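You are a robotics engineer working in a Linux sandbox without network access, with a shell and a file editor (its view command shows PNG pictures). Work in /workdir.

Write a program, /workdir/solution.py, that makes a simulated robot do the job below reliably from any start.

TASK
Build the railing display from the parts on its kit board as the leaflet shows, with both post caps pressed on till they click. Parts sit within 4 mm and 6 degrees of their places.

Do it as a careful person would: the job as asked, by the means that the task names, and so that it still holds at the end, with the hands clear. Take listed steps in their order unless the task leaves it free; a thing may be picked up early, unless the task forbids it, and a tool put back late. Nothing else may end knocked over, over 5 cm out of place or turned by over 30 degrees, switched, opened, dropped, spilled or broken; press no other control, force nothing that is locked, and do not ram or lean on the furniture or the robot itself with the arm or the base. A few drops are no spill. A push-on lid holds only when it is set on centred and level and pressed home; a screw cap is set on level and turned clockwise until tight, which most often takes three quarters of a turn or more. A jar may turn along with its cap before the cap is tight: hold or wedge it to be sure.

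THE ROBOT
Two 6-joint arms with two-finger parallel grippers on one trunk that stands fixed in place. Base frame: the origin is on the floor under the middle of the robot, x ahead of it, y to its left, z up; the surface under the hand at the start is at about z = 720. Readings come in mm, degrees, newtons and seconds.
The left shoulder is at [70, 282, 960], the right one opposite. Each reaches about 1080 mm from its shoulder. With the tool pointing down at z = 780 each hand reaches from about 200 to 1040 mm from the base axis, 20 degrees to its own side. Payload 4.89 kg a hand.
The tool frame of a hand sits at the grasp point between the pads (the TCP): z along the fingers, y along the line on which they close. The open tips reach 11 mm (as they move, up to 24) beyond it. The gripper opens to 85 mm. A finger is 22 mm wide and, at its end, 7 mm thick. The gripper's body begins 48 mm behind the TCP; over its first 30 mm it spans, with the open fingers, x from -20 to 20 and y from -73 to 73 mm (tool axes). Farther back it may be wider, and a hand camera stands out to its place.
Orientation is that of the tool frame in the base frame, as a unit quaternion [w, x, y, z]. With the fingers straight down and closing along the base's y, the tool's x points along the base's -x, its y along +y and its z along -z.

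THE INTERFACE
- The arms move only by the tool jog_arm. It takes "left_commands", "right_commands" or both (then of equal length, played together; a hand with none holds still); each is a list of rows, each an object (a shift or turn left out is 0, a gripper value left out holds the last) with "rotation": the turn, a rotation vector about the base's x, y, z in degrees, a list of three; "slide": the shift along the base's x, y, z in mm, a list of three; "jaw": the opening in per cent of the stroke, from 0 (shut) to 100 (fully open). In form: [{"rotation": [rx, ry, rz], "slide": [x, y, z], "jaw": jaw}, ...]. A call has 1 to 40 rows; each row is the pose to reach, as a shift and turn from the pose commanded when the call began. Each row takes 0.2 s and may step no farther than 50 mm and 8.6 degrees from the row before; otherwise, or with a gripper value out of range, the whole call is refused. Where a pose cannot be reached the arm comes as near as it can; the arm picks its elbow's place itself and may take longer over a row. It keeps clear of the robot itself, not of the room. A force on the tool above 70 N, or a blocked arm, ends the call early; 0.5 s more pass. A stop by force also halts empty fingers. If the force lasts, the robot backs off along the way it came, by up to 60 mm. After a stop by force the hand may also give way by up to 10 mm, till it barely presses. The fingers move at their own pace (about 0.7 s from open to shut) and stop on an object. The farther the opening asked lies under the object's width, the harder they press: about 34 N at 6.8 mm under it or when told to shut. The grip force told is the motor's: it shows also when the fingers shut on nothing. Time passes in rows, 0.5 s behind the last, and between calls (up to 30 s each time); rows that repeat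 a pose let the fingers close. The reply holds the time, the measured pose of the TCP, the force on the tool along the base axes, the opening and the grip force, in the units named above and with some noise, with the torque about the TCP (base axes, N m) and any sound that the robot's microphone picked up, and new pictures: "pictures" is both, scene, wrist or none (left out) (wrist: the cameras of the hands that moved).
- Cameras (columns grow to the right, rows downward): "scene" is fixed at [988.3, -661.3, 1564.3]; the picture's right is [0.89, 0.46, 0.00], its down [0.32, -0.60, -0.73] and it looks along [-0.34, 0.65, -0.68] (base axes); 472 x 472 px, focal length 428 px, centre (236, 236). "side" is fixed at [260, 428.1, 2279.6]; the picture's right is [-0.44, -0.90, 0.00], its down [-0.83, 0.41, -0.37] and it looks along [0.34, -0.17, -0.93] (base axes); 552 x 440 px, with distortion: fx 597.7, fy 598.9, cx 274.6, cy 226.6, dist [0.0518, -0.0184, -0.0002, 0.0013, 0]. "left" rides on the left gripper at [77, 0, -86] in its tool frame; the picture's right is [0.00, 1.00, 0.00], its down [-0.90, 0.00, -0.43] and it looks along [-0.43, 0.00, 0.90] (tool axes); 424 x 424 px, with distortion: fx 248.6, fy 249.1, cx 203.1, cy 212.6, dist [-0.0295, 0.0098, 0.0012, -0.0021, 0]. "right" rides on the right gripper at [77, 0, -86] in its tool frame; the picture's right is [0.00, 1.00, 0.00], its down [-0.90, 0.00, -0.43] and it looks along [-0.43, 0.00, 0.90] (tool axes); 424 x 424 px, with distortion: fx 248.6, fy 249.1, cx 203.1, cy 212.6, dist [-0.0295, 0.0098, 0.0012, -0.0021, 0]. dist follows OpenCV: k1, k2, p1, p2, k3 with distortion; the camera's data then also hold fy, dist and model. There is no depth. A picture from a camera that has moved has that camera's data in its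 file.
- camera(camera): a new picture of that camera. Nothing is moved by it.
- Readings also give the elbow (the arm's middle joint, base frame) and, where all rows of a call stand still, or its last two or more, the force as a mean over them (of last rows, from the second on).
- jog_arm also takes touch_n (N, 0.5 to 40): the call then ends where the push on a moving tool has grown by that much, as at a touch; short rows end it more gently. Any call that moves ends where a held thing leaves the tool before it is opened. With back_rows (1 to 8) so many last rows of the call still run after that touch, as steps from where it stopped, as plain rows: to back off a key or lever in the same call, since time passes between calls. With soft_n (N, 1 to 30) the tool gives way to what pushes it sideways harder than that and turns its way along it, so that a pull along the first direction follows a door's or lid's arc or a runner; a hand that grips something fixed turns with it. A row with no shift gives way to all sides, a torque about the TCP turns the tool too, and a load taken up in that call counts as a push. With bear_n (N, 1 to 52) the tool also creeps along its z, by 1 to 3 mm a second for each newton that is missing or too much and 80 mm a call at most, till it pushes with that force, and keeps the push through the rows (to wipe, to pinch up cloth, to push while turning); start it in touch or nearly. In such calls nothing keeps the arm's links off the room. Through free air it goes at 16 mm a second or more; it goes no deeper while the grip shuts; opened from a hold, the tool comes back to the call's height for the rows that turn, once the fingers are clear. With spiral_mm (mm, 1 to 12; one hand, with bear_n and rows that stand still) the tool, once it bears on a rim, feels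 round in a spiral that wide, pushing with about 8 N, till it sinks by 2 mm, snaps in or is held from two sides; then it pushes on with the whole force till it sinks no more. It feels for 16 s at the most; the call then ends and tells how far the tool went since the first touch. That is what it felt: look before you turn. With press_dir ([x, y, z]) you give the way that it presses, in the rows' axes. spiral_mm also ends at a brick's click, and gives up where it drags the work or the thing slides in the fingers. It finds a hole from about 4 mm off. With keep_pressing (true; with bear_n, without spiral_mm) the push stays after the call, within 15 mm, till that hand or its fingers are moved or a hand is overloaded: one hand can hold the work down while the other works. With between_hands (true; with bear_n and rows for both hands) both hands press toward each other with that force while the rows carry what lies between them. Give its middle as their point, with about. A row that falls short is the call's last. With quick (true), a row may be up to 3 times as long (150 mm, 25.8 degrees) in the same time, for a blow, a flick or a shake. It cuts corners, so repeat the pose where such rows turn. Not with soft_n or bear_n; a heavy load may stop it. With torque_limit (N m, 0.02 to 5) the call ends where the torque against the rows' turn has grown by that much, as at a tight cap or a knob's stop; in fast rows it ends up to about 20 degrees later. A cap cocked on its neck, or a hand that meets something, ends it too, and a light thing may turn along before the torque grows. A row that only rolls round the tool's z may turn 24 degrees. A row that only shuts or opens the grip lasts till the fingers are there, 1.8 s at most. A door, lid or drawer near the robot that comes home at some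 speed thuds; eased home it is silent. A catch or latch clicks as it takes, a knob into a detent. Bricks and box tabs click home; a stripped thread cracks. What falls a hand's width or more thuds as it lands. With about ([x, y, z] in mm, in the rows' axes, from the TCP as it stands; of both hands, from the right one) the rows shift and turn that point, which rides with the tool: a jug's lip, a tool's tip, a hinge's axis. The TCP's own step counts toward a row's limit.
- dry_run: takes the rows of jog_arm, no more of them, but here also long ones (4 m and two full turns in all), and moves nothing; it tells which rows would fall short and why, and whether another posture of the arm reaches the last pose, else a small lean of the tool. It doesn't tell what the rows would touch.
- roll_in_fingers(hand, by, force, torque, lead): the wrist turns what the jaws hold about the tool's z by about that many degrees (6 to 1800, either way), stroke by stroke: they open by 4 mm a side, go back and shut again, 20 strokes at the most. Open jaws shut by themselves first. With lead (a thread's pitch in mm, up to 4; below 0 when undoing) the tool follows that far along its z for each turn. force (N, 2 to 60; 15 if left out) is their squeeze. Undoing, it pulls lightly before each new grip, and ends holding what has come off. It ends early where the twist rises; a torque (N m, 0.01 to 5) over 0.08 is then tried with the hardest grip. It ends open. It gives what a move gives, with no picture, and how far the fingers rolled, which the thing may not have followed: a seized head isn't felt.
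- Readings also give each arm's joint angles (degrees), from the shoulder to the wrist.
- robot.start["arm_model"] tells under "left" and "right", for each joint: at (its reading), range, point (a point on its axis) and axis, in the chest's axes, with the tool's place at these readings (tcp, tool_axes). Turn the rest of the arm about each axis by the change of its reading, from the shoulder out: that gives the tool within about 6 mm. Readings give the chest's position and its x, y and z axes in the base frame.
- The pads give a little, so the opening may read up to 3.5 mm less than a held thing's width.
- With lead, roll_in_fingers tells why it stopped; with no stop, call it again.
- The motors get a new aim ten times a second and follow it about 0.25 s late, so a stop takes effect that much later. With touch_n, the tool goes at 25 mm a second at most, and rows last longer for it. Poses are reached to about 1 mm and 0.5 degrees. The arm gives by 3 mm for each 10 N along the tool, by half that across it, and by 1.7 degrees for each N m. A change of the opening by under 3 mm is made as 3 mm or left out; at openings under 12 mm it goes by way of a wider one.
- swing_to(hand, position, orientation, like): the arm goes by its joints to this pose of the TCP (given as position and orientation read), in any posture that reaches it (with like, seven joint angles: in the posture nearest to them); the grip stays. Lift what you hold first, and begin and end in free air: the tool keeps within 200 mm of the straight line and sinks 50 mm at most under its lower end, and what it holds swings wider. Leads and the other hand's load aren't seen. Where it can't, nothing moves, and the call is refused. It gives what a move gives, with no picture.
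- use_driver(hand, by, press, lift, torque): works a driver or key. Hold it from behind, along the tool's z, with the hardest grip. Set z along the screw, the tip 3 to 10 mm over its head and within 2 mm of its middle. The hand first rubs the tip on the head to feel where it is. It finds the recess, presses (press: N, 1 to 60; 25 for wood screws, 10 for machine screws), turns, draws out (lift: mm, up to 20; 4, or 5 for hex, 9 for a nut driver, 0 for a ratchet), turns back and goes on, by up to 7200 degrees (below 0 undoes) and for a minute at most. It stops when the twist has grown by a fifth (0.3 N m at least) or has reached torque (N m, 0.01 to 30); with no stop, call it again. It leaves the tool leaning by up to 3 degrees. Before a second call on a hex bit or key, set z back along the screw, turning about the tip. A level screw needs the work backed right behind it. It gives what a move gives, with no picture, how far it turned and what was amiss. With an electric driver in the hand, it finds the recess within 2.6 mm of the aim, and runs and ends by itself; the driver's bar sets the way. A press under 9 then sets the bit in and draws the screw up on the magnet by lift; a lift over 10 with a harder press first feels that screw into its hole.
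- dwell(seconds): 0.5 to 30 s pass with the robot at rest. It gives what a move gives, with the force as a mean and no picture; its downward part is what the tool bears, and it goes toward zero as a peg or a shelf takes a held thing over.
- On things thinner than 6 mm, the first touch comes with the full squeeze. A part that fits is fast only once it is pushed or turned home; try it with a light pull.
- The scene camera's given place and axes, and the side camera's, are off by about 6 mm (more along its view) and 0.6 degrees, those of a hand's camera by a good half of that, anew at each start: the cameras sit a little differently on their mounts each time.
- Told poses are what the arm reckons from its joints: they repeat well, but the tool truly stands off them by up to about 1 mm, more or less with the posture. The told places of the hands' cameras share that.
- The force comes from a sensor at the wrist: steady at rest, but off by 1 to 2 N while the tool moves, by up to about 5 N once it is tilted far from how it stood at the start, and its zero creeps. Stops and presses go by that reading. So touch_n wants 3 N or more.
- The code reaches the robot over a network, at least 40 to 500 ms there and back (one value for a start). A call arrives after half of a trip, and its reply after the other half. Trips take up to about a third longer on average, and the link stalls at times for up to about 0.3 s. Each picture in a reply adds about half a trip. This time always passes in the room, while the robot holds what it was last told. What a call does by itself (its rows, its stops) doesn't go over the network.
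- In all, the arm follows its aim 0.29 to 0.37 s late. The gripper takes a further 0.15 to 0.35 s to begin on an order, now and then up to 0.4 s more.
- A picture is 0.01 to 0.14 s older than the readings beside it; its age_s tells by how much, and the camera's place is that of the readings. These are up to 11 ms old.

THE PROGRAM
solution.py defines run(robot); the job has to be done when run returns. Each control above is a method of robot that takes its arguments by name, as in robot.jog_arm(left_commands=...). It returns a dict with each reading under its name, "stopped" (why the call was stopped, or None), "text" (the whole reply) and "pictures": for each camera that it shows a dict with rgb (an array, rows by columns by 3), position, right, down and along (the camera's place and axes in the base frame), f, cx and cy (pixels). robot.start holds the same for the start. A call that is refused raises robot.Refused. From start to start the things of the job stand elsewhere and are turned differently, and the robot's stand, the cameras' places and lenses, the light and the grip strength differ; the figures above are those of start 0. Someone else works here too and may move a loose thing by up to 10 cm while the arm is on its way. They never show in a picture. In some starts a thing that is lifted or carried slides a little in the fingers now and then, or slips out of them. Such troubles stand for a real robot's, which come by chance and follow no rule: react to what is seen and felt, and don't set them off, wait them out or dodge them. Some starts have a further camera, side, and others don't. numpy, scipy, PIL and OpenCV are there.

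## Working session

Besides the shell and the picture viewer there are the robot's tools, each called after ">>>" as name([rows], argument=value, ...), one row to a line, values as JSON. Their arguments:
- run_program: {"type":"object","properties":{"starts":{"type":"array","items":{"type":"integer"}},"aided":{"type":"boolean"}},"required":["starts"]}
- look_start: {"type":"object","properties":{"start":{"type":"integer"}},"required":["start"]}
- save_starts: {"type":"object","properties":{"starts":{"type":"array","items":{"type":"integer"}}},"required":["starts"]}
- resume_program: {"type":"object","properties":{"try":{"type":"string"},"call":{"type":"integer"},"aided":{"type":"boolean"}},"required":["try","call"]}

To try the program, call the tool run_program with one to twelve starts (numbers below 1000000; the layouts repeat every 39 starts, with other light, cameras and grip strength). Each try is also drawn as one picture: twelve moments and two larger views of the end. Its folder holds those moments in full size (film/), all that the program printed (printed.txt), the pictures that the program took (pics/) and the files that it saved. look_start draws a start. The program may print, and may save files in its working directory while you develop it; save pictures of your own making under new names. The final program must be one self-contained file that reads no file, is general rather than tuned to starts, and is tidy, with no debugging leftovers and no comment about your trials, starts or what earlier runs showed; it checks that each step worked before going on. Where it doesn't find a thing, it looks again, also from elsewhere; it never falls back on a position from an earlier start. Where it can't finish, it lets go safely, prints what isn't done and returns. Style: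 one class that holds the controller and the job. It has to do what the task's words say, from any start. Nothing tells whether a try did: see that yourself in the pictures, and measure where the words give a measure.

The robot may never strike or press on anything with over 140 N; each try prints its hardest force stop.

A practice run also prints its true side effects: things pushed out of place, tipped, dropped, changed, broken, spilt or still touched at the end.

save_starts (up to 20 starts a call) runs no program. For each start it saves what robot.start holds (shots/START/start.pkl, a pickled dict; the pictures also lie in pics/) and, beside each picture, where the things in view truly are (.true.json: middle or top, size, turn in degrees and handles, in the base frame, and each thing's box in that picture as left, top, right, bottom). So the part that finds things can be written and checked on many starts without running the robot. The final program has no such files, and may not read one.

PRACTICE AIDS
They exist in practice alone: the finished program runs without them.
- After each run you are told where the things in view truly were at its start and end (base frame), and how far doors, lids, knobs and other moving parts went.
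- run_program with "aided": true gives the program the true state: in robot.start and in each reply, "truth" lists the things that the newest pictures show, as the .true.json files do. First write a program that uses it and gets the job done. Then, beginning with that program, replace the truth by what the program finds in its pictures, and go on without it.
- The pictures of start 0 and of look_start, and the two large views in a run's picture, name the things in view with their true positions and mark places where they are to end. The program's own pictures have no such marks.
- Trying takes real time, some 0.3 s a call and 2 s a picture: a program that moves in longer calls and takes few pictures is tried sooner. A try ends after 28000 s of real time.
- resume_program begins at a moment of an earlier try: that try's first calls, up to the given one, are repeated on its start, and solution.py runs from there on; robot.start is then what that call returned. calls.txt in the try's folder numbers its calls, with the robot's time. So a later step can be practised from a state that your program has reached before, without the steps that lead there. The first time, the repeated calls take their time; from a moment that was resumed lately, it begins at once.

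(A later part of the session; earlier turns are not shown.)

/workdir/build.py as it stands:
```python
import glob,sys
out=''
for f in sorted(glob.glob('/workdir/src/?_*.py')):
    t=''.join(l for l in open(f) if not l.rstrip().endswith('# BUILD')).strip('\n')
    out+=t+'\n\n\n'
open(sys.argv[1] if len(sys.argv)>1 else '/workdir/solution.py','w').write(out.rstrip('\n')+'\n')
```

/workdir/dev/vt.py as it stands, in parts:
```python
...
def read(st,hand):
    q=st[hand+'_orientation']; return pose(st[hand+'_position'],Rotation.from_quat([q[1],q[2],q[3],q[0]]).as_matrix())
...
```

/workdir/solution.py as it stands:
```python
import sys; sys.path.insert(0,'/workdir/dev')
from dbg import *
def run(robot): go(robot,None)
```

View /workdir/runs/034_start134/film.png

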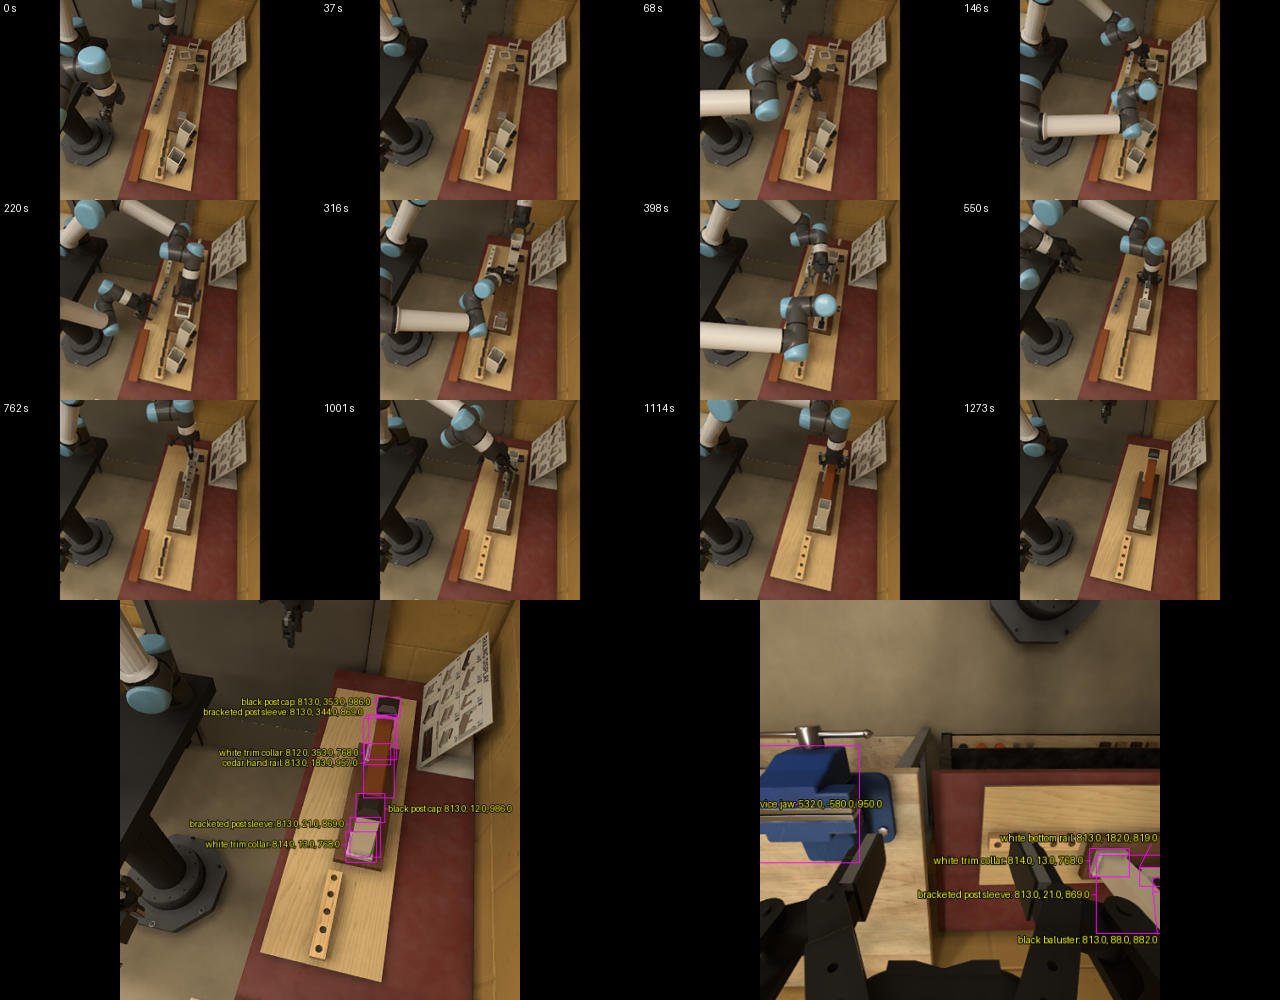

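View /workdir/v/leaf.png

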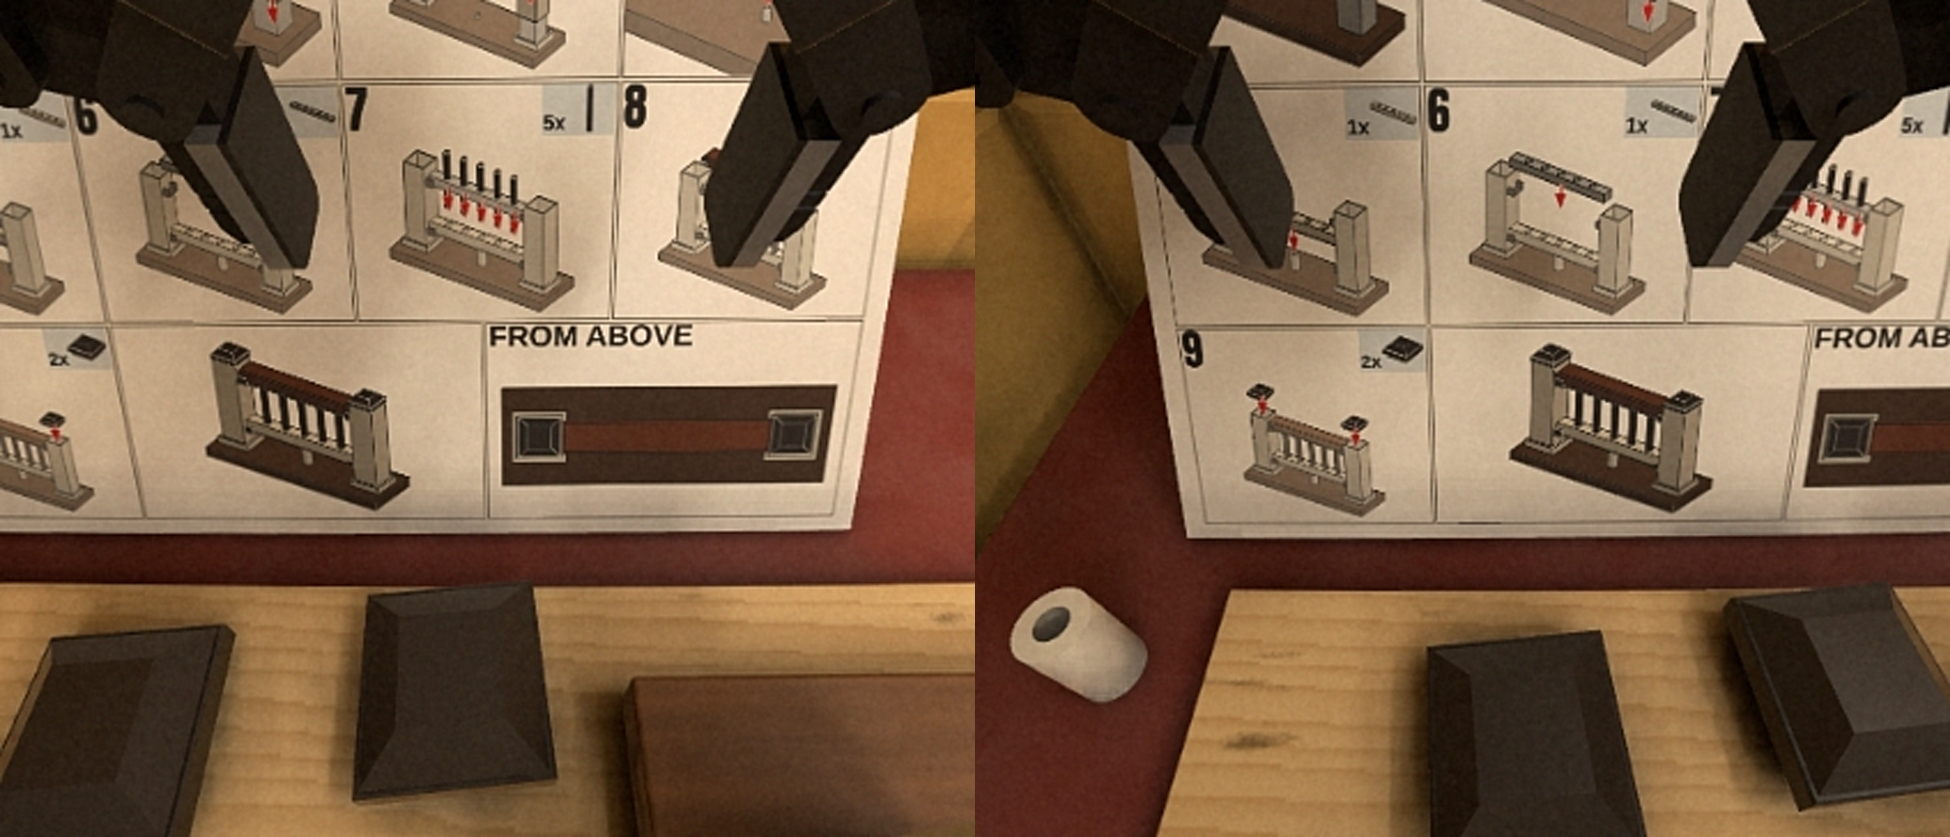

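```bash
cd /workdir && cat src/a_geometry.py src/b_parts.py
```

```text
"""Builds the railing display from the parts on its kit board.

The hand cameras are calibrated on the kit itself and every part is found by fitting the
edges of its model to the pictures.  A planner picks the hand, the grasp and, where one
grasp isn't enough, a place to set the part down.  Each part is measured again in the
fingers, lowered by touch while the other hand watches, and then checked in new pictures.

Lengths are in mm and angles in degrees.  A pose is a 4 x 4 matrix.  "Site" axes have their
origin under the middle of the display's base, x away from the robot and y along the base.
"""
from collections import Counter
from contextlib import suppress
from functools import lru_cache
from itertools import product, takewhile
from types import SimpleNamespace as Record

import cv2
import numpy as np
from scipy.sparse.csgraph import dijkstra
from scipy.spatial.transform import Rotation

# ---------------------------------------------------------------------------- poses

DOWN = np.diag([-1.0, 1.0, -1.0])
UP = np.array([0.0, 0.0, 1.0])
norm = np.linalg.norm


def rot(axis, degrees):
    """Rotation matrices about the x, y or z axis."""
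    angle = np.radians(np.asarray(degrees, float))
    i = "xyz".index(axis)
    j, k = (i + 1) % 3, (i + 2) % 3
    turn = np.zeros(angle.shape + (3, 3))
    turn[..., i, i] = 1
    turn[..., j, j] = turn[..., k, k] = np.cos(angle)
    turn[..., k, j] = np.sin(angle)
    turn[..., j, k] = -np.sin(angle)
    return turn


def pose(place=(0, 0, 0), turn=np.eye(3)):
    place, turn = np.asarray(place, float), np.asarray(turn, float)
    frame = np.zeros(np.broadcast_shapes(place.shape[:-1], turn.shape[:-2]) + (4, 4))
    frame[..., :3, :3], frame[..., :3, 3], frame[..., 3, 3] = turn, place, 1
    return frame


def inverse(frame):
    back = np.swapaxes(frame[..., :3, :3], -1, -2)
    return pose(-(back @ frame[..., :3, 3:])[..., 0], back)


def apply(frame, points):
    return np.asarray(points, float) @ frame[:3, :3].T + frame[:3, 3]


def unit(vectors):
    return vectors / (norm(vectors, axis=-1, keepdims=True) + 1e-12)


def nudge(frame, twist, pivot):
    """The pose after a turn about the pivot (twist[3:]) and a shift (twist[:3])."""
    turn = Rotation.from_rotvec(twist[3:], degrees=True).as_matrix()
    return pose(pivot - turn @ pivot + twist[:3], turn) @ frame


def twist_between(start, end, point=(0, 0, 0)):
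    """How a point that rides on a pose shifts, and how the pose turns, from start to end."""
    turn = Rotation.from_matrix(end[:3, :3] @ start[:3, :3].T).as_rotvec(degrees=True)
    return np.r_[apply(end, point) - apply(start, point), turn]


def straight(start, end, step):
    """Poses on the straight way to the end, at most step mm and 6 degrees apart."""
    twist = twist_between(start, end)
    count = int(max(norm(twist[:3]) / step, norm(twist[3:]) / 6)) + 1
    return np.array([nudge(start, twist * (i + 1) / count, start[:3, 3]) for i in range(count)])


def angle_between(a, b):
    return np.degrees(np.arccos(np.clip(np.sum(unit(a) * unit(b), -1), -1, 1)))


# ---------------------------------------------------------------------------- solids
# A solid is a box with rounded edges, kept as one row of 16 numbers:
# its axes (9), its middle (3), its half sizes (3) and the radius that is added all round.


def solid(middle, half, turn=np.eye(3), radius=0.0):
    middle, turn = np.asarray(middle, float), np.asarray(turn, float)
    row = np.zeros(np.broadcast_shapes(middle.shape[:-1], turn.shape[:-2]) + (16,))
    row[..., :9] = turn.reshape(turn.shape[:-2] + (9,))
    row[..., 9:12], row[..., 12:15], row[..., 15] = middle, half, radius
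    return row


def block(low, high):
    return solid(np.add(low, high) / 2, np.abs(np.subtract(high, low)) / 2)


def capsule(start, end, radius):
    axis = unit(end - start)
    side = unit(np.cross(axis, [0.31, 0.53, 0.79]))
    half = norm(end - start, axis=-1, keepdims=True) / 2 * UP
    return solid((start + end) / 2, half, np.stack([side, np.cross(axis, side), axis], -1), radius)


def unpack(solids):
    axes = solids[..., :9].reshape(solids.shape[:-1] + (3, 3))
    return axes, solids[..., 9:12], solids[..., 12:15], solids[..., 15]


def placed(frames, solids):
    """The solids moved to one pose, or to each of many."""
    axes, middle, half, radius = unpack(solids)
    turn = frames[..., None, :3, :3]
    middle = (turn @ middle[..., None])[..., 0] + frames[..., None, :3, 3]
    return solid(middle, half, turn @ axes, radius)


def padded(solids, room):
    return solids + room * np.eye(16)[15]


def separation(first, second):
    """Gaps between pairs of solids along their best separating axis; negative on overlap."""
    axes_a, middle_a, a, radius_a = unpack(first)
    axes_b, middle_b, b, radius_b = unpack(second)
    turn = np.swapaxes(axes_a, 1, 2) @ axes_b
    size = np.abs(turn)
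    shift = np.einsum("nij,ni->nj", axes_a, middle_b - middle_a)
    faces_a = np.abs(shift) - a - np.einsum("nij,nj->ni", size, b)
    faces_b = np.abs(np.einsum("nij,ni->nj", turn, shift)) - b - np.einsum("nij,ni->nj", size, a)
    i, j = [1, 2, 0], [2, 0, 1]
    across = (np.abs(shift[:, j, None] * turn[:, i] - shift[:, i, None] * turn[:, j])
              - a[:, i, None] * size[:, j] - a[:, j, None] * size[:, i]
              - b[:, None, i] * size[:, :, j] - b[:, None, j] * size[:, :, i])
    length = np.sqrt(np.maximum(1 - turn ** 2, 1e-9))
    edges = np.where(length > 0.03, across / length, -np.inf).max((1, 2))
    return np.maximum(np.maximum(faces_a.max(1), faces_b.max(1)), edges) - radius_a - radius_b


def bounds(solids):
    axes, middle, half, radius = unpack(solids)
    reach = (np.abs(axes) @ half[..., None])[..., 0] + radius[..., None]
    return middle - reach, middle + reach


def gaps(bodies, obstacles, limit=40.0):
    """For poses x solids: how far each solid is from the nearest obstacle, up to the limit."""
    flat = bodies.reshape(-1, 16)
    result = np.full(len(flat), limit)
    if len(flat) and len(obstacles):
        (low, high), (their_low, their_high) = bounds(flat), bounds(obstacles)
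        near = np.ones((len(flat), len(obstacles)), bool)
        for k in range(3):
            near &= low[:, None, k] < their_high[:, k] + limit
            near &= high[:, None, k] > their_low[:, k] - limit
        rows, columns = np.nonzero(near)
        for start in range(0, len(rows), 20000):
            i, j = rows[start:start + 20000], columns[start:start + 20000]
            np.minimum.at(result, i, separation(flat[i], obstacles[j]))
    return result.reshape(bodies.shape[:-1])


def hidden(points, eye, solids, inset=0.3):
    """Which points have a solid between them and the eye."""
    if not len(points):
        return np.zeros(0, bool)
    axes, middle, half, radius = unpack(solids)
    half = half + 0.9 * radius[:, None] - inset
    centre = points.mean(0)
    sight = capsule(eye, centre, norm(points - centre, axis=1).max())
    near = separation(np.broadcast_to(sight, solids.shape), solid(middle, half, axes)) < 0
    axes, middle, half = axes[near], middle[near], half[near, None]
    start = (points - middle[:, None]) @ axes
    way = (eye - points) @ axes + 1e-9
    first, second = (-half - start) / way, (half - start) / way
    enter = np.maximum(np.minimum(first, second).max(2), 0)
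    leave = np.minimum(np.maximum(first, second).min(2), 0.95)
    return (enter < leave).any(0)


# ---------------------------------------------------------------------------- the robot

HANDS = ("left", "right")
OTHER = {"left": "right", "right": "left"}
MIRROR = {"left": np.diag([1.0, -1.0, 1.0, 1.0]), "right": np.eye(4)}
SHOULDER = np.array([60.0, -420.0, 960.0])
UPPER_ARM, FOREARM, SIDE_STEP, WRIST, TOOL = 425.0, 392.0, 134.0, 100.0, 242.0
JOINT_LOW = np.array([-120.0, -50.0, 16.0, -55.0, 22.0, -170.0])
JOINT_HIGH = np.array([120.0, 100.0, 150.0, 260.0, 158.0, 170.0])
CAMERA_PLACE, CAMERA_SLANT = np.array([77.0, 0.0, -86.0]), 25.5
STROKE = 85.0


def arm_points(joints):
    """Shoulder, elbow, three wrist points and the tool's turn for the right arm's joints."""
    swing, lift, elbow, nod, tilt, roll = np.moveaxis(np.asarray(joints, float), -1, 0)
    plane, pitch = rot("z", swing), lift + elbow - nod
    shoulder = SHOULDER + 0 * plane[..., 0]
    middle = shoulder + UPPER_ARM * (plane @ rot("y", lift))[..., 2]
    first = middle + FOREARM * (plane @ rot("y", lift + elbow))[..., 2]
    second = first + SIDE_STEP * plane[..., 1]
    wrist = plane @ rot("y", pitch)
    turn = wrist @ rot("x", 90 - tilt) @ DOWN @ rot("z", roll)
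    return shoulder, middle, first, second, second + WRIST * wrist[..., 0], turn


def tool_pose(hand, joints):
    *_, wrist, turn = arm_points(joints)
    return MIRROR[hand] @ pose(wrist + TOOL * turn[..., 2], turn) @ MIRROR[hand]


def solve_arm(hand, tools):
    """Joint angles for tool poses, and by how many degrees they stay inside their limits."""
    tools = MIRROR[hand] @ tools @ MIRROR[hand]
    x, y, z = np.moveaxis(tools[..., :3, 3] - TOOL * tools[..., :3, 2] - SHOULDER, -1, 0)
    radius = np.maximum(np.hypot(x, y), SIDE_STEP)
    swing = np.arctan2(y, x) - np.arcsin(SIDE_STEP / radius)
    turn = rot("z", -np.degrees(swing)) @ tools[..., :3, :3] @ DOWN
    pitch = np.arctan2(turn[..., 0, 2], turn[..., 2, 2])
    tilt = np.arccos(np.clip(-turn[..., 1, 2], -1, 1))
    roll = -np.arctan2(turn[..., 1, 0], turn[..., 1, 1])
    out = np.sqrt(radius ** 2 - SIDE_STEP ** 2) - WRIST * np.cos(pitch)
    up = z + WRIST * np.sin(pitch)
    bend = (out ** 2 + up ** 2 - UPPER_ARM ** 2 - FOREARM ** 2) / (2 * UPPER_ARM * FOREARM)
    elbow = np.arccos(np.clip(bend, -1, 1))
    lift = np.arctan2(out, up) - np.arctan2(FOREARM * np.sin(elbow), UPPER_ARM + FOREARM * np.cos(elbow))
    joints = np.degrees(np.stack([swing, lift, elbow, lift + elbow - pitch, tilt, roll], -1))
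    return joints, joint_room(joints)


def joint_room(joints):
    return np.minimum(joints - JOINT_LOW, JOINT_HIGH - joints).min(-1)


def fingertip(opening):
    """How far the tips reach beyond the TCP: they swing forward as they close."""
    return np.sqrt(57.15 ** 2 - (opening / 2 - 5) ** 2) - 32.1


def gripper_solids(narrow, wide):
    """Two fingers that sweep between two openings, then their links, the palm and the camera."""
    tip, rear = fingertip(narrow), fingertip(wide)
    fingers, links = [], []
    for side in (1, -1):
        inner, outer = side * narrow / 2, side * wide / 2
        fingers.append(block((-11, inner, rear - 38), (11, outer + side * 13, tip)))
        for start, end, width, thickness in (
                ((side * 12.7, -76), (outer + side * 8, rear - 41), 19.5, 7),
                ((side * 61, -64 - wide / 4), (outer + side * 21, rear - 43), 14, 10)):
            along = np.r_[0, np.subtract(end, start)]
            links.append(solid(np.r_[0, np.add(start, end) / 2], (width, thickness, norm(along) / 2 + 4),
                               rot("x", -np.degrees(np.arctan2(along[1], along[2])))))
    body = [block((-19, -42, -102), (19, 42, -48)), block((-56, -20, -120), (-30, 20, -81)),
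            solid((82.5, 0, -98), (14, 15, 13), rot("y", -CAMERA_SLANT)),
            solid((55, 0, -115), (20, 6, 5), rot("y", -CAMERA_SLANT)),
            solid((0, 0, -200), (0, 0, 68), radius=41)]
    return np.array(fingers + links + body)


def link_solids(hand, joints):
    """Capsules round the wrist, the forearm, the elbow and the upper arm."""
    shoulder, elbow, first, second, third, _ = (
        point * np.diag(MIRROR[hand])[:3] for point in arm_points(joints))
    side, ahead = unit(second - first), unit(third - second)
    return np.stack([capsule(second - 25 * ahead, third, 46), capsule(first - 25 * side, second, 50),
                     capsule(elbow, first, 43), capsule(elbow + 15 * side, elbow + 138 * side, 60),
                     capsule(shoulder + 138 * side, elbow + 138 * side, 65)], -2)
from a_geometry import *  # BUILD


# ---------------------------------------------------------------------------- the kit


def ring(half_x, half_y, z, centre=(0, 0)):
    return np.array([(centre[0] + i * half_x, centre[1] + j * half_y, z)
                     for i, j in ((1, -1), (1, 1), (-1, 1), (-1, -1))], float)


def circle(radius, z, centre=(0, 0), count=20):
    return rot("z", np.arange(count) * 360 / count)[:, :, 0] * radius + (*centre, z)


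def loft(rings, colour, spacing=6.0):
    """Sample points on the edges of a surface that is stretched over rings.

    The first and the last ring only close the surface.  Each sample holds its place, its
    edge's direction, the ways across both faces that meet there, whether the edge shows
    only as an outline, and its colour.
    """
    samples = []
    count = len(rings[0])

    def edge(start, end, one, other, smooth):
        pieces = int(np.clip(round(norm(end - start) / spacing), 1, 24))
        for share in (np.arange(pieces) + 0.5) / pieces:
            samples.append(np.r_[start + share * (end - start), unit(end - start), one, other, smooth, colour])

    for k, i in product(range(1, len(rings) - 1), range(count)):
        here, above, below, j = rings[k], rings[k + 1], rings[k - 1], (i + 1) % count
        middle = here[i] + here[j]
        edge(here[i], here[j], (above[i] + above[j] - middle) / 2, (below[i] + below[j] - middle) / 2, False)
        if k < len(rings) - 2 and abs(above[i, 2] - here[i, 2]) > 3:
            edge(above[i], here[i], here[j] - here[i], here[i - 1] - here[i], count > 4)
    return np.array(samples)


def stack(levels, colour, centre=(0, 0), outline=ring, spacing=6.0):
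    """The edges of a closed body from its cross sections (half sizes, then height)."""
    rings = [outline(*level, centre) for level in levels]
    lid = [np.roll(rings[k], len(rings[k]) // 2, 0) for k in (0, -1)]
    return loft([lid[0], *rings, lid[1]], colour, spacing)


def tube(outer, inner, height, colour):
    rings = [ring(inner, inner, 0), ring(outer, outer, 0), ring(outer, outer, height), ring(inner, inner, height)]
    walls = [placed(pose(turn=rot("z", turn)), block((inner, -outer, 0), (outer, outer, height))[None])[0]
             for turn in (0, 90, 180, 270)]
    return loft(rings + rings[:2], colour), walls


def hole(radius, wall, z, depth, colour, centre=(0, 0)):
    return loft([circle(radius + wall, z, centre), circle(radius, z, centre), circle(radius, z - depth, centre)], colour)


def turns(count, flip_height=None):
    """Poses that map a body onto itself: turns about z and, if given a height, end over end."""
    spins = pose(turn=rot("z", np.arange(count) * 360 / count))
    if flip_height is None:
        return spins
    return np.concatenate([spins, spins @ pose((0, 0, flip_height), rot("x", 180))])


def shape(name, colour, size, edges, solids, symmetry, shade=None, **more):
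    """A model.  Its origin is under its middle; shade stands in for solids in sight tests."""
    edges = np.concatenate(edges)
    return Record(name=name, colour=colour, size=np.array(size, float), middle=np.array([0, 0, size[2] / 2]),
                  points=edges[:, :3], tangents=edges[:, 3:6], across=edges[:, 6:12].reshape(-1, 2, 3),
                  smooth=edges[:, 12] > 0, colours=edges[:, 13].astype(int), solids=np.array(solids),
                  shade=np.array(solids if shade is None else shade), symmetry=symmetry, **more)


WHITE, BLACK, CEDAR, SILVER, WALNUT, PINE = range(6)
PLATE, POST_TOP, POST_Y, HOLE_PITCH = 28.0, 138.0, 170.0, 47.0
BOARD_THICKNESS, BOARD_MIDDLE, BOARD_HALF = 11.0, np.array([-45.0, 0.0]), np.array([155.0, 500.0])
RACK_MIDDLE = np.array([-55.0, -370.0])
HOLES = HOLE_PITCH * np.arange(-2, 3)


def base_shape():
    edges = [stack([(70, 220, 0), (70, 220, PLATE)], WALNUT),
             stack([(4.9, PLATE), (4.9, PLATE + 10), (2.8, PLATE + 14)], SILVER, outline=circle)[::2]]
    solids = [block((-70, -220, 0), (70, 220, PLATE)), block((-4, -4, PLATE), (4, 4, PLATE + 14))]
    shade = solids[:1]
    for y in (POST_Y, -POST_Y):
        edges.append(stack([(24.3, 24.3, PLATE), (24.3, 24.3, POST_TOP - 4), (20.3, 20.3, POST_TOP)], SILVER, (0, y)))
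        solids.append(block((-24.3, y - 24.3, PLATE), (24.3, y + 24.3, POST_TOP)))
        shade.append(block((-24.3, y - 24.3, PLATE), (24.3, y + 24.3, POST_TOP - 4)))
    board = stack([(*BOARD_HALF, -BOARD_THICKNESS), (*BOARD_HALF, 0)], PINE, BOARD_MIDDLE)
    fixed = [block((*BOARD_MIDDLE - BOARD_HALF, -BOARD_THICKNESS), (*BOARD_MIDDLE + BOARD_HALF, 0)),
             block((*RACK_MIDDLE - (19, 118), 0), (*RACK_MIDDLE + (19, 118), 30))]
    return shape("base", WALNUT, (140, 440, PLATE), edges + [board], solids + fixed, turns(1), shade + fixed)


def collar_shape():
    edges, walls = tube(37, 29.7, 18, WHITE)
    return shape("collar", WHITE, (74, 74, 18), [edges], walls, turns(4))


def sleeve_shape():
    edges, walls = tube(28, 25, 220, WHITE)
    edges, brackets = [edges], []
    for z in (41, 171):
        for y, half, height in ((0, 15.8, 4), (17.8, 2, 18), (-17.8, 2, 18)):
            edges.append(stack([(9, half, z), (9, half, z + height)], BLACK, (37, y), spacing=4))
            brackets.append(block((28, y - half, z), (46, y + half, z + height)))
    return shape("sleeve", WHITE, (56, 56, 220), edges, walls + brackets, turns(1))


def support_shape():
    rings = [circle(5.5, 0), circle(11.8, 0), circle(11.8, 45), circle(5.5, 45)]
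    edges = loft(rings + rings[:2], WHITE, 4)
    edges = edges[(edges[:, 12] == 0) | (norm(edges[:, :2], axis=1) > 6)]
    return shape("support", WHITE, (23.6, 23.6, 45), [edges], [block((-11, -11, 0), (11, 11, 45))],
                 turns(24, 45), [block((-8, -8, 0), (8, 8, 45))])


def rail_shape(name, colour, height, through):
    edges = [stack([(140.5, 15, 0), (140.5, 15, height)], colour)]
    holes = np.concatenate([hole(8.6, 6, height, 20, colour, (x, 0)) for x in HOLES])
    edges.append(holes)
    if through:
        under = holes.copy()
        under[:, :12] *= np.tile([1, -1, -1], 4)
        under[:, 2] += height
        edges.append(under)
    return shape(name, colour, (281, 30, height), edges, [block((-140.5, -15, 0), (140.5, 15, height))], turns(2))


def baluster_shape():
    edges = stack([(6.3, 0), (7.7, 3), (7.7, 143), (6.3, 146)], BLACK, outline=circle)
    from_middle = np.abs(edges[:, 2] - 73)
    edges = edges[(edges[:, 12] > 0) & (from_middle < 70) | (from_middle > 72.9)]
    return shape("baluster", BLACK, (15.6, 15.6, 146), [edges], [block((-7.5, -7.5, 0), (7.5, 7.5, 146))],
                 turns(24, 146), [block((-4.5, -4.5, 0), (4.5, 4.5, 146))])


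def hand_rail_shape():
    edges = [stack([(140.5, 24, 12), (140.5, 24, 23), (137.5, 21, 26)], CEDAR)]
    solids = [block((-140.5, -24, 12), (140.5, 24, 26))]
    for y in (19.9, -19.9):
        flange = stack([(119, 4.1, 0), (119, 4.1, 12)], CEDAR, (0, y))
        edges.append(flange[flange[:, 2] < 11.9])
        solids.append(block((-119, y - 4.1, 0), (119, y + 4.1, 12)))
    slab = edges[0]
    slab[:, 12] = slab[:, 2] > 24
    edges[0] = slab[(slab[:, 2] > 22) | (np.abs(slab[:, 0]) > 119)]
    shade = [block((-140.5, -24, 12), (140.5, 24, 23)), *solids[1:]]
    return shape("hand rail", CEDAR, (281, 48, 26), edges, solids, turns(2), shade)


def cap_shape():
    edges = stack([(21, 21, 0), (24.4, 24.4, 4), (24.4, 24.4, 10), (30, 30, 10), (30, 30, 20.5), (16, 16, 34)],
                  BLACK, spacing=5)
    core = [block((-30, -30, 10), (30, 30, 20.5)), block((-24.4, -24.4, 4), (24.4, 24.4, 10))]
    return shape("cap", BLACK, (60, 60, 34), [edges], core + [block((-22, -22, 0), (22, 22, 34))], turns(4),
                 core + [block((-16, -16, 0), (16, 16, 34))])


def leaflet_shape():
    """The sheet on its stand, in axes along the sheet."""
    solids = [block((0, -210, -2), (8, 210, 310)), block((0, -210, 60), (40, 210, 310)), block((0, -210, 150), (90, 210, 310))]
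    return shape("leaflet", WHITE, (1, 420, 308), [stack([(0.3, 210, 0), (0.3, 210, 308)], WHITE)], solids, turns(1))


BASE, COLLAR, SLEEVE, SUPPORT = base_shape(), collar_shape(), sleeve_shape(), support_shape()
BOTTOM_RAIL, GUIDE_RAIL = rail_shape("bottom rail", WHITE, 30, False), rail_shape("guide rail", SILVER, 22, True)
BALUSTER, HAND_RAIL, CAP, LEAFLET = baluster_shape(), hand_rail_shape(), cap_shape(), leaflet_shape()
POSTS = BASE.shade[1:3]

# The furniture round the kit, in site axes.
TABLE_LOW, TABLE_HIGH = np.array([-230.0, -615.0]), np.array([327.0, 617.0])
ROOM = np.array([
    block((*TABLE_LOW, -700), (*TABLE_HIGH, -BOARD_THICKNESS)),
    block((338, -1500, -700), (500, 1000, 1500)),                  # wall behind
    block((-1500, 668, -700), (500, 900, 1500)),                   # wall on the left
    block((-1500, 640, -700), (-35, 900, 1500)),                   # door
    block((-286, -1500, -700), (327, -633, 151)),                  # workbench
    block((-372, -850, 100), (-245, -680, 280)),                   # the vice's jaws and handle,
    block((-245, -810, 100), (-155, -710, 235)),                   # its anvil
    block((-245, -850, 100), (-145, -670, 175))])                  # and its foot
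```

```bash
cd /workdir && python build.py /tmp/built.py && wc /tmp/built.py && awk '{ if (length($0)>120) n++; if (length($0)>130) m++ } END {print n, m}' /tmp/built.py; (python -m pyflakes /tmp/built.py; python -m pycodestyle --max-line-length=130 /tmp/built.py) 2>&1 | head; python - <<'E'
import ast,re,collections
src=open('/tmp/built.py').read(); T=ast.parse(src)
words=collections.Counter(re.findall(r'[A-Za-z_][A-Za-z_0-9]*',re.sub(r'""".*?"""','',src,flags=re.S)))
defs=set()
for n in ast.walk(T):
    if isinstance(n,(ast.FunctionDef,ast.ClassDef)): defs.add(n.name)
    if isinstance(n,ast.Name) and isinstance(n.ctx,ast.Store): defs.add(n.id)
    if isinstance(n,ast.arg): defs.add(n.arg)
    if isinstance(n,ast.keyword) and n.arg: defs.add(n.arg)
    if isinstance(n,ast.alias): defs.add(n.asname or n.name)
print(sorted(d for d in defs if words[d]<2))
for f in ast.walk(T):
    if isinstance(f,ast.FunctionDef):
        st={n.id for n in ast.walk(f) if isinstance(n,ast.Name) and isinstance(n.ctx,ast.Store)}|{a.arg for a in f.args.args}|({f.args.kwarg.arg} if f.args.kwarg else set())
        ld={n.id for n in ast.walk(f) if isinstance(n,ast.Name) and isinstance(n.ctx,ast.Load)}
        u=st-ld-{'_','self'}
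        if u: print(f.name,u)
print([ (f.name,f.end_lineno-f.lineno) for f in ast.walk(T) if isinstance(f,ast.FunctionDef) and f.end_lineno-f.lineno>30])
print([f.name for f in ast.walk(T) if isinstance(f,ast.FunctionDef) and not ast.get_docstring(f) and f.end_lineno-f.lineno>5])
E
awk 'length($0)>120 {print NR": "length($0)}' /tmp/built.py | tr '\n' ' '
```

```text
  2108  13093 107893 /tmp/built.py
22 3
python3.13: No module named pyflakes
python3.13: No module named pycodestyle
['FIXED', '__init__', 'borderMode', 'indexing', 'indices', 'initial', 'rcond', 'return_inverse', 'return_predecessors', 'soft_n', 'spiral_mm']
visible_edges {'pixels'}
[('fit', 37), ('plan_travel', 50), ('set_down', 31), ('insert', 33)]
['base_shape', 'sleeve_shape', 'rail_shape', 'hand_rail_shape', 'edge_pairs', 'fitted', '__init__', 'follow']
325: 121 434: 127 708: 131 879: 124 889: 125 890: 124 908: 123 1021: 124 1266: 138 1275: 140 1277: 125 1304: 123 1447: 125 1453: 129 1454: 129 1596: 123 1599: 121 1706: 130 1891: 121 1894: 123 2002: 125 2104: 121 
```

```bash
cd /workdir && for f in src/?_*.py; do awk -v f=$(basename $f) 'length($0)>120 {print substr(f,1,1)" "NR": "$0}' $f; done
```

```text
b 55:     return loft([circle(radius + wall, z, centre), circle(radius, z, centre), circle(radius, z - depth, centre)], colour)
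b 164:     solids = [block((0, -210, -2), (8, 210, 310)), block((0, -210, 60), (40, 210, 310)), block((0, -210, 150), (90, 210, 310))]
c 256:     return max(rivals, key=lambda rival: (merit(rival) - par + 0.01 * rival.pose[2, 2]) * rival.seen + lead * (rival is rivals[0]))
d 172:     flat = best_fit(views, thing.shape, [site @ pose((x, y, 0)) @ resting(thing.shape, turn, level)], others, RESTING, FINE)
d 182:             twists = [np.eye(6)[axis] * shift for shift in (0, -14, 14)] + [np.eye(6)[3 + axis] * turn for turn in (-20, 20)]
d 183:             thing = best_fit(views, model, [thing.pose @ nudge(np.eye(4), twist, model.middle) for twist in twists], others)
d 201:     for thing in sorted((best_fit(views, model, [frame], others) for frame in rough), key=merit, reverse=True)[:8 * count]:
e 58:                 rows.append((side @ frame, apply(side, contact.mean(0)), spread, 8 / spread + abs(along) / (2 * half + 30)))
e 303:     collars = [add(COLLAR, (0, y, PLATE), 0, [[(0, rise, 0), (0, rise + 6, 0), (0, 120, 0)] for rise in (0, 3)], push=5.0) for y in sides]
e 312:         add(BALUSTER, (0, y, 78), 0, [[(0, rise, 0), (0, 154, 0)] for rise in (14, 18, 22)], [(rail, (y, 0, 22), 1) for rail in rails], 6.0)
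e 314:         [(sleeve, (28, 0, 215), (0, 1, 0)) for sleeve in sleeves] + [(rails[1], (x, 0, 22), (1, 0, 1)) for x in (119, -119)])
e 341:     return min(norm(apply(twin, points) - apply(goal, points), axis=1).max() for twin in thing.pose @ thing.shape.symmetry)
f 139:         """Postures that lead a hand to a pose, or None; a load gets room to slide down in the fingers if that can be had."""
f 145:             loads = [placed(pose(-sag * self.tool(hand)[2, :3]) @ self.grip[hand], self.load[hand].shape.solids) for sag in sags]
f 146:             route = plan_travel(hand, self.joints(hand), joints, np.concatenate([self.gripper(hand), *loads]), groups, self.site)
f 288:             views += filter(None, [self.look_at(hand, points, 370, [view.told[:3, 2] for view in views], self.below(230))])
f 291:             self.search(views, lost, low=np.maximum(spot - 220, TABLE_LOW - 20), high=np.minimum(spot + 220, TABLE_HIGH))
f 398:         return grasp_costs(hand, thing.shape, grasps_of(thing.shape.name), [way_out(thing, around)], around, False, self.leeway())
f 583:             placed(tools, self.gripper(hand)), link_solids(hand, solve_arm(hand, tools)[0]), placed(way, model.solids))])
f 586:         return self.look_at(OTHER[hand], points, 130 + 0.6 * model.size.max(), [own_ray, -own_ray], padded(swept, ARM_GAP))
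f 694:             views += filter(None, [self.look_at(hand, corners(step.shape, goal), 220, [view.told[:3, 2] for view in views])])
f 796:         print("Not done: " + "; ".join(undone) if undone else "The railing display is built and both caps have clicked.")
```

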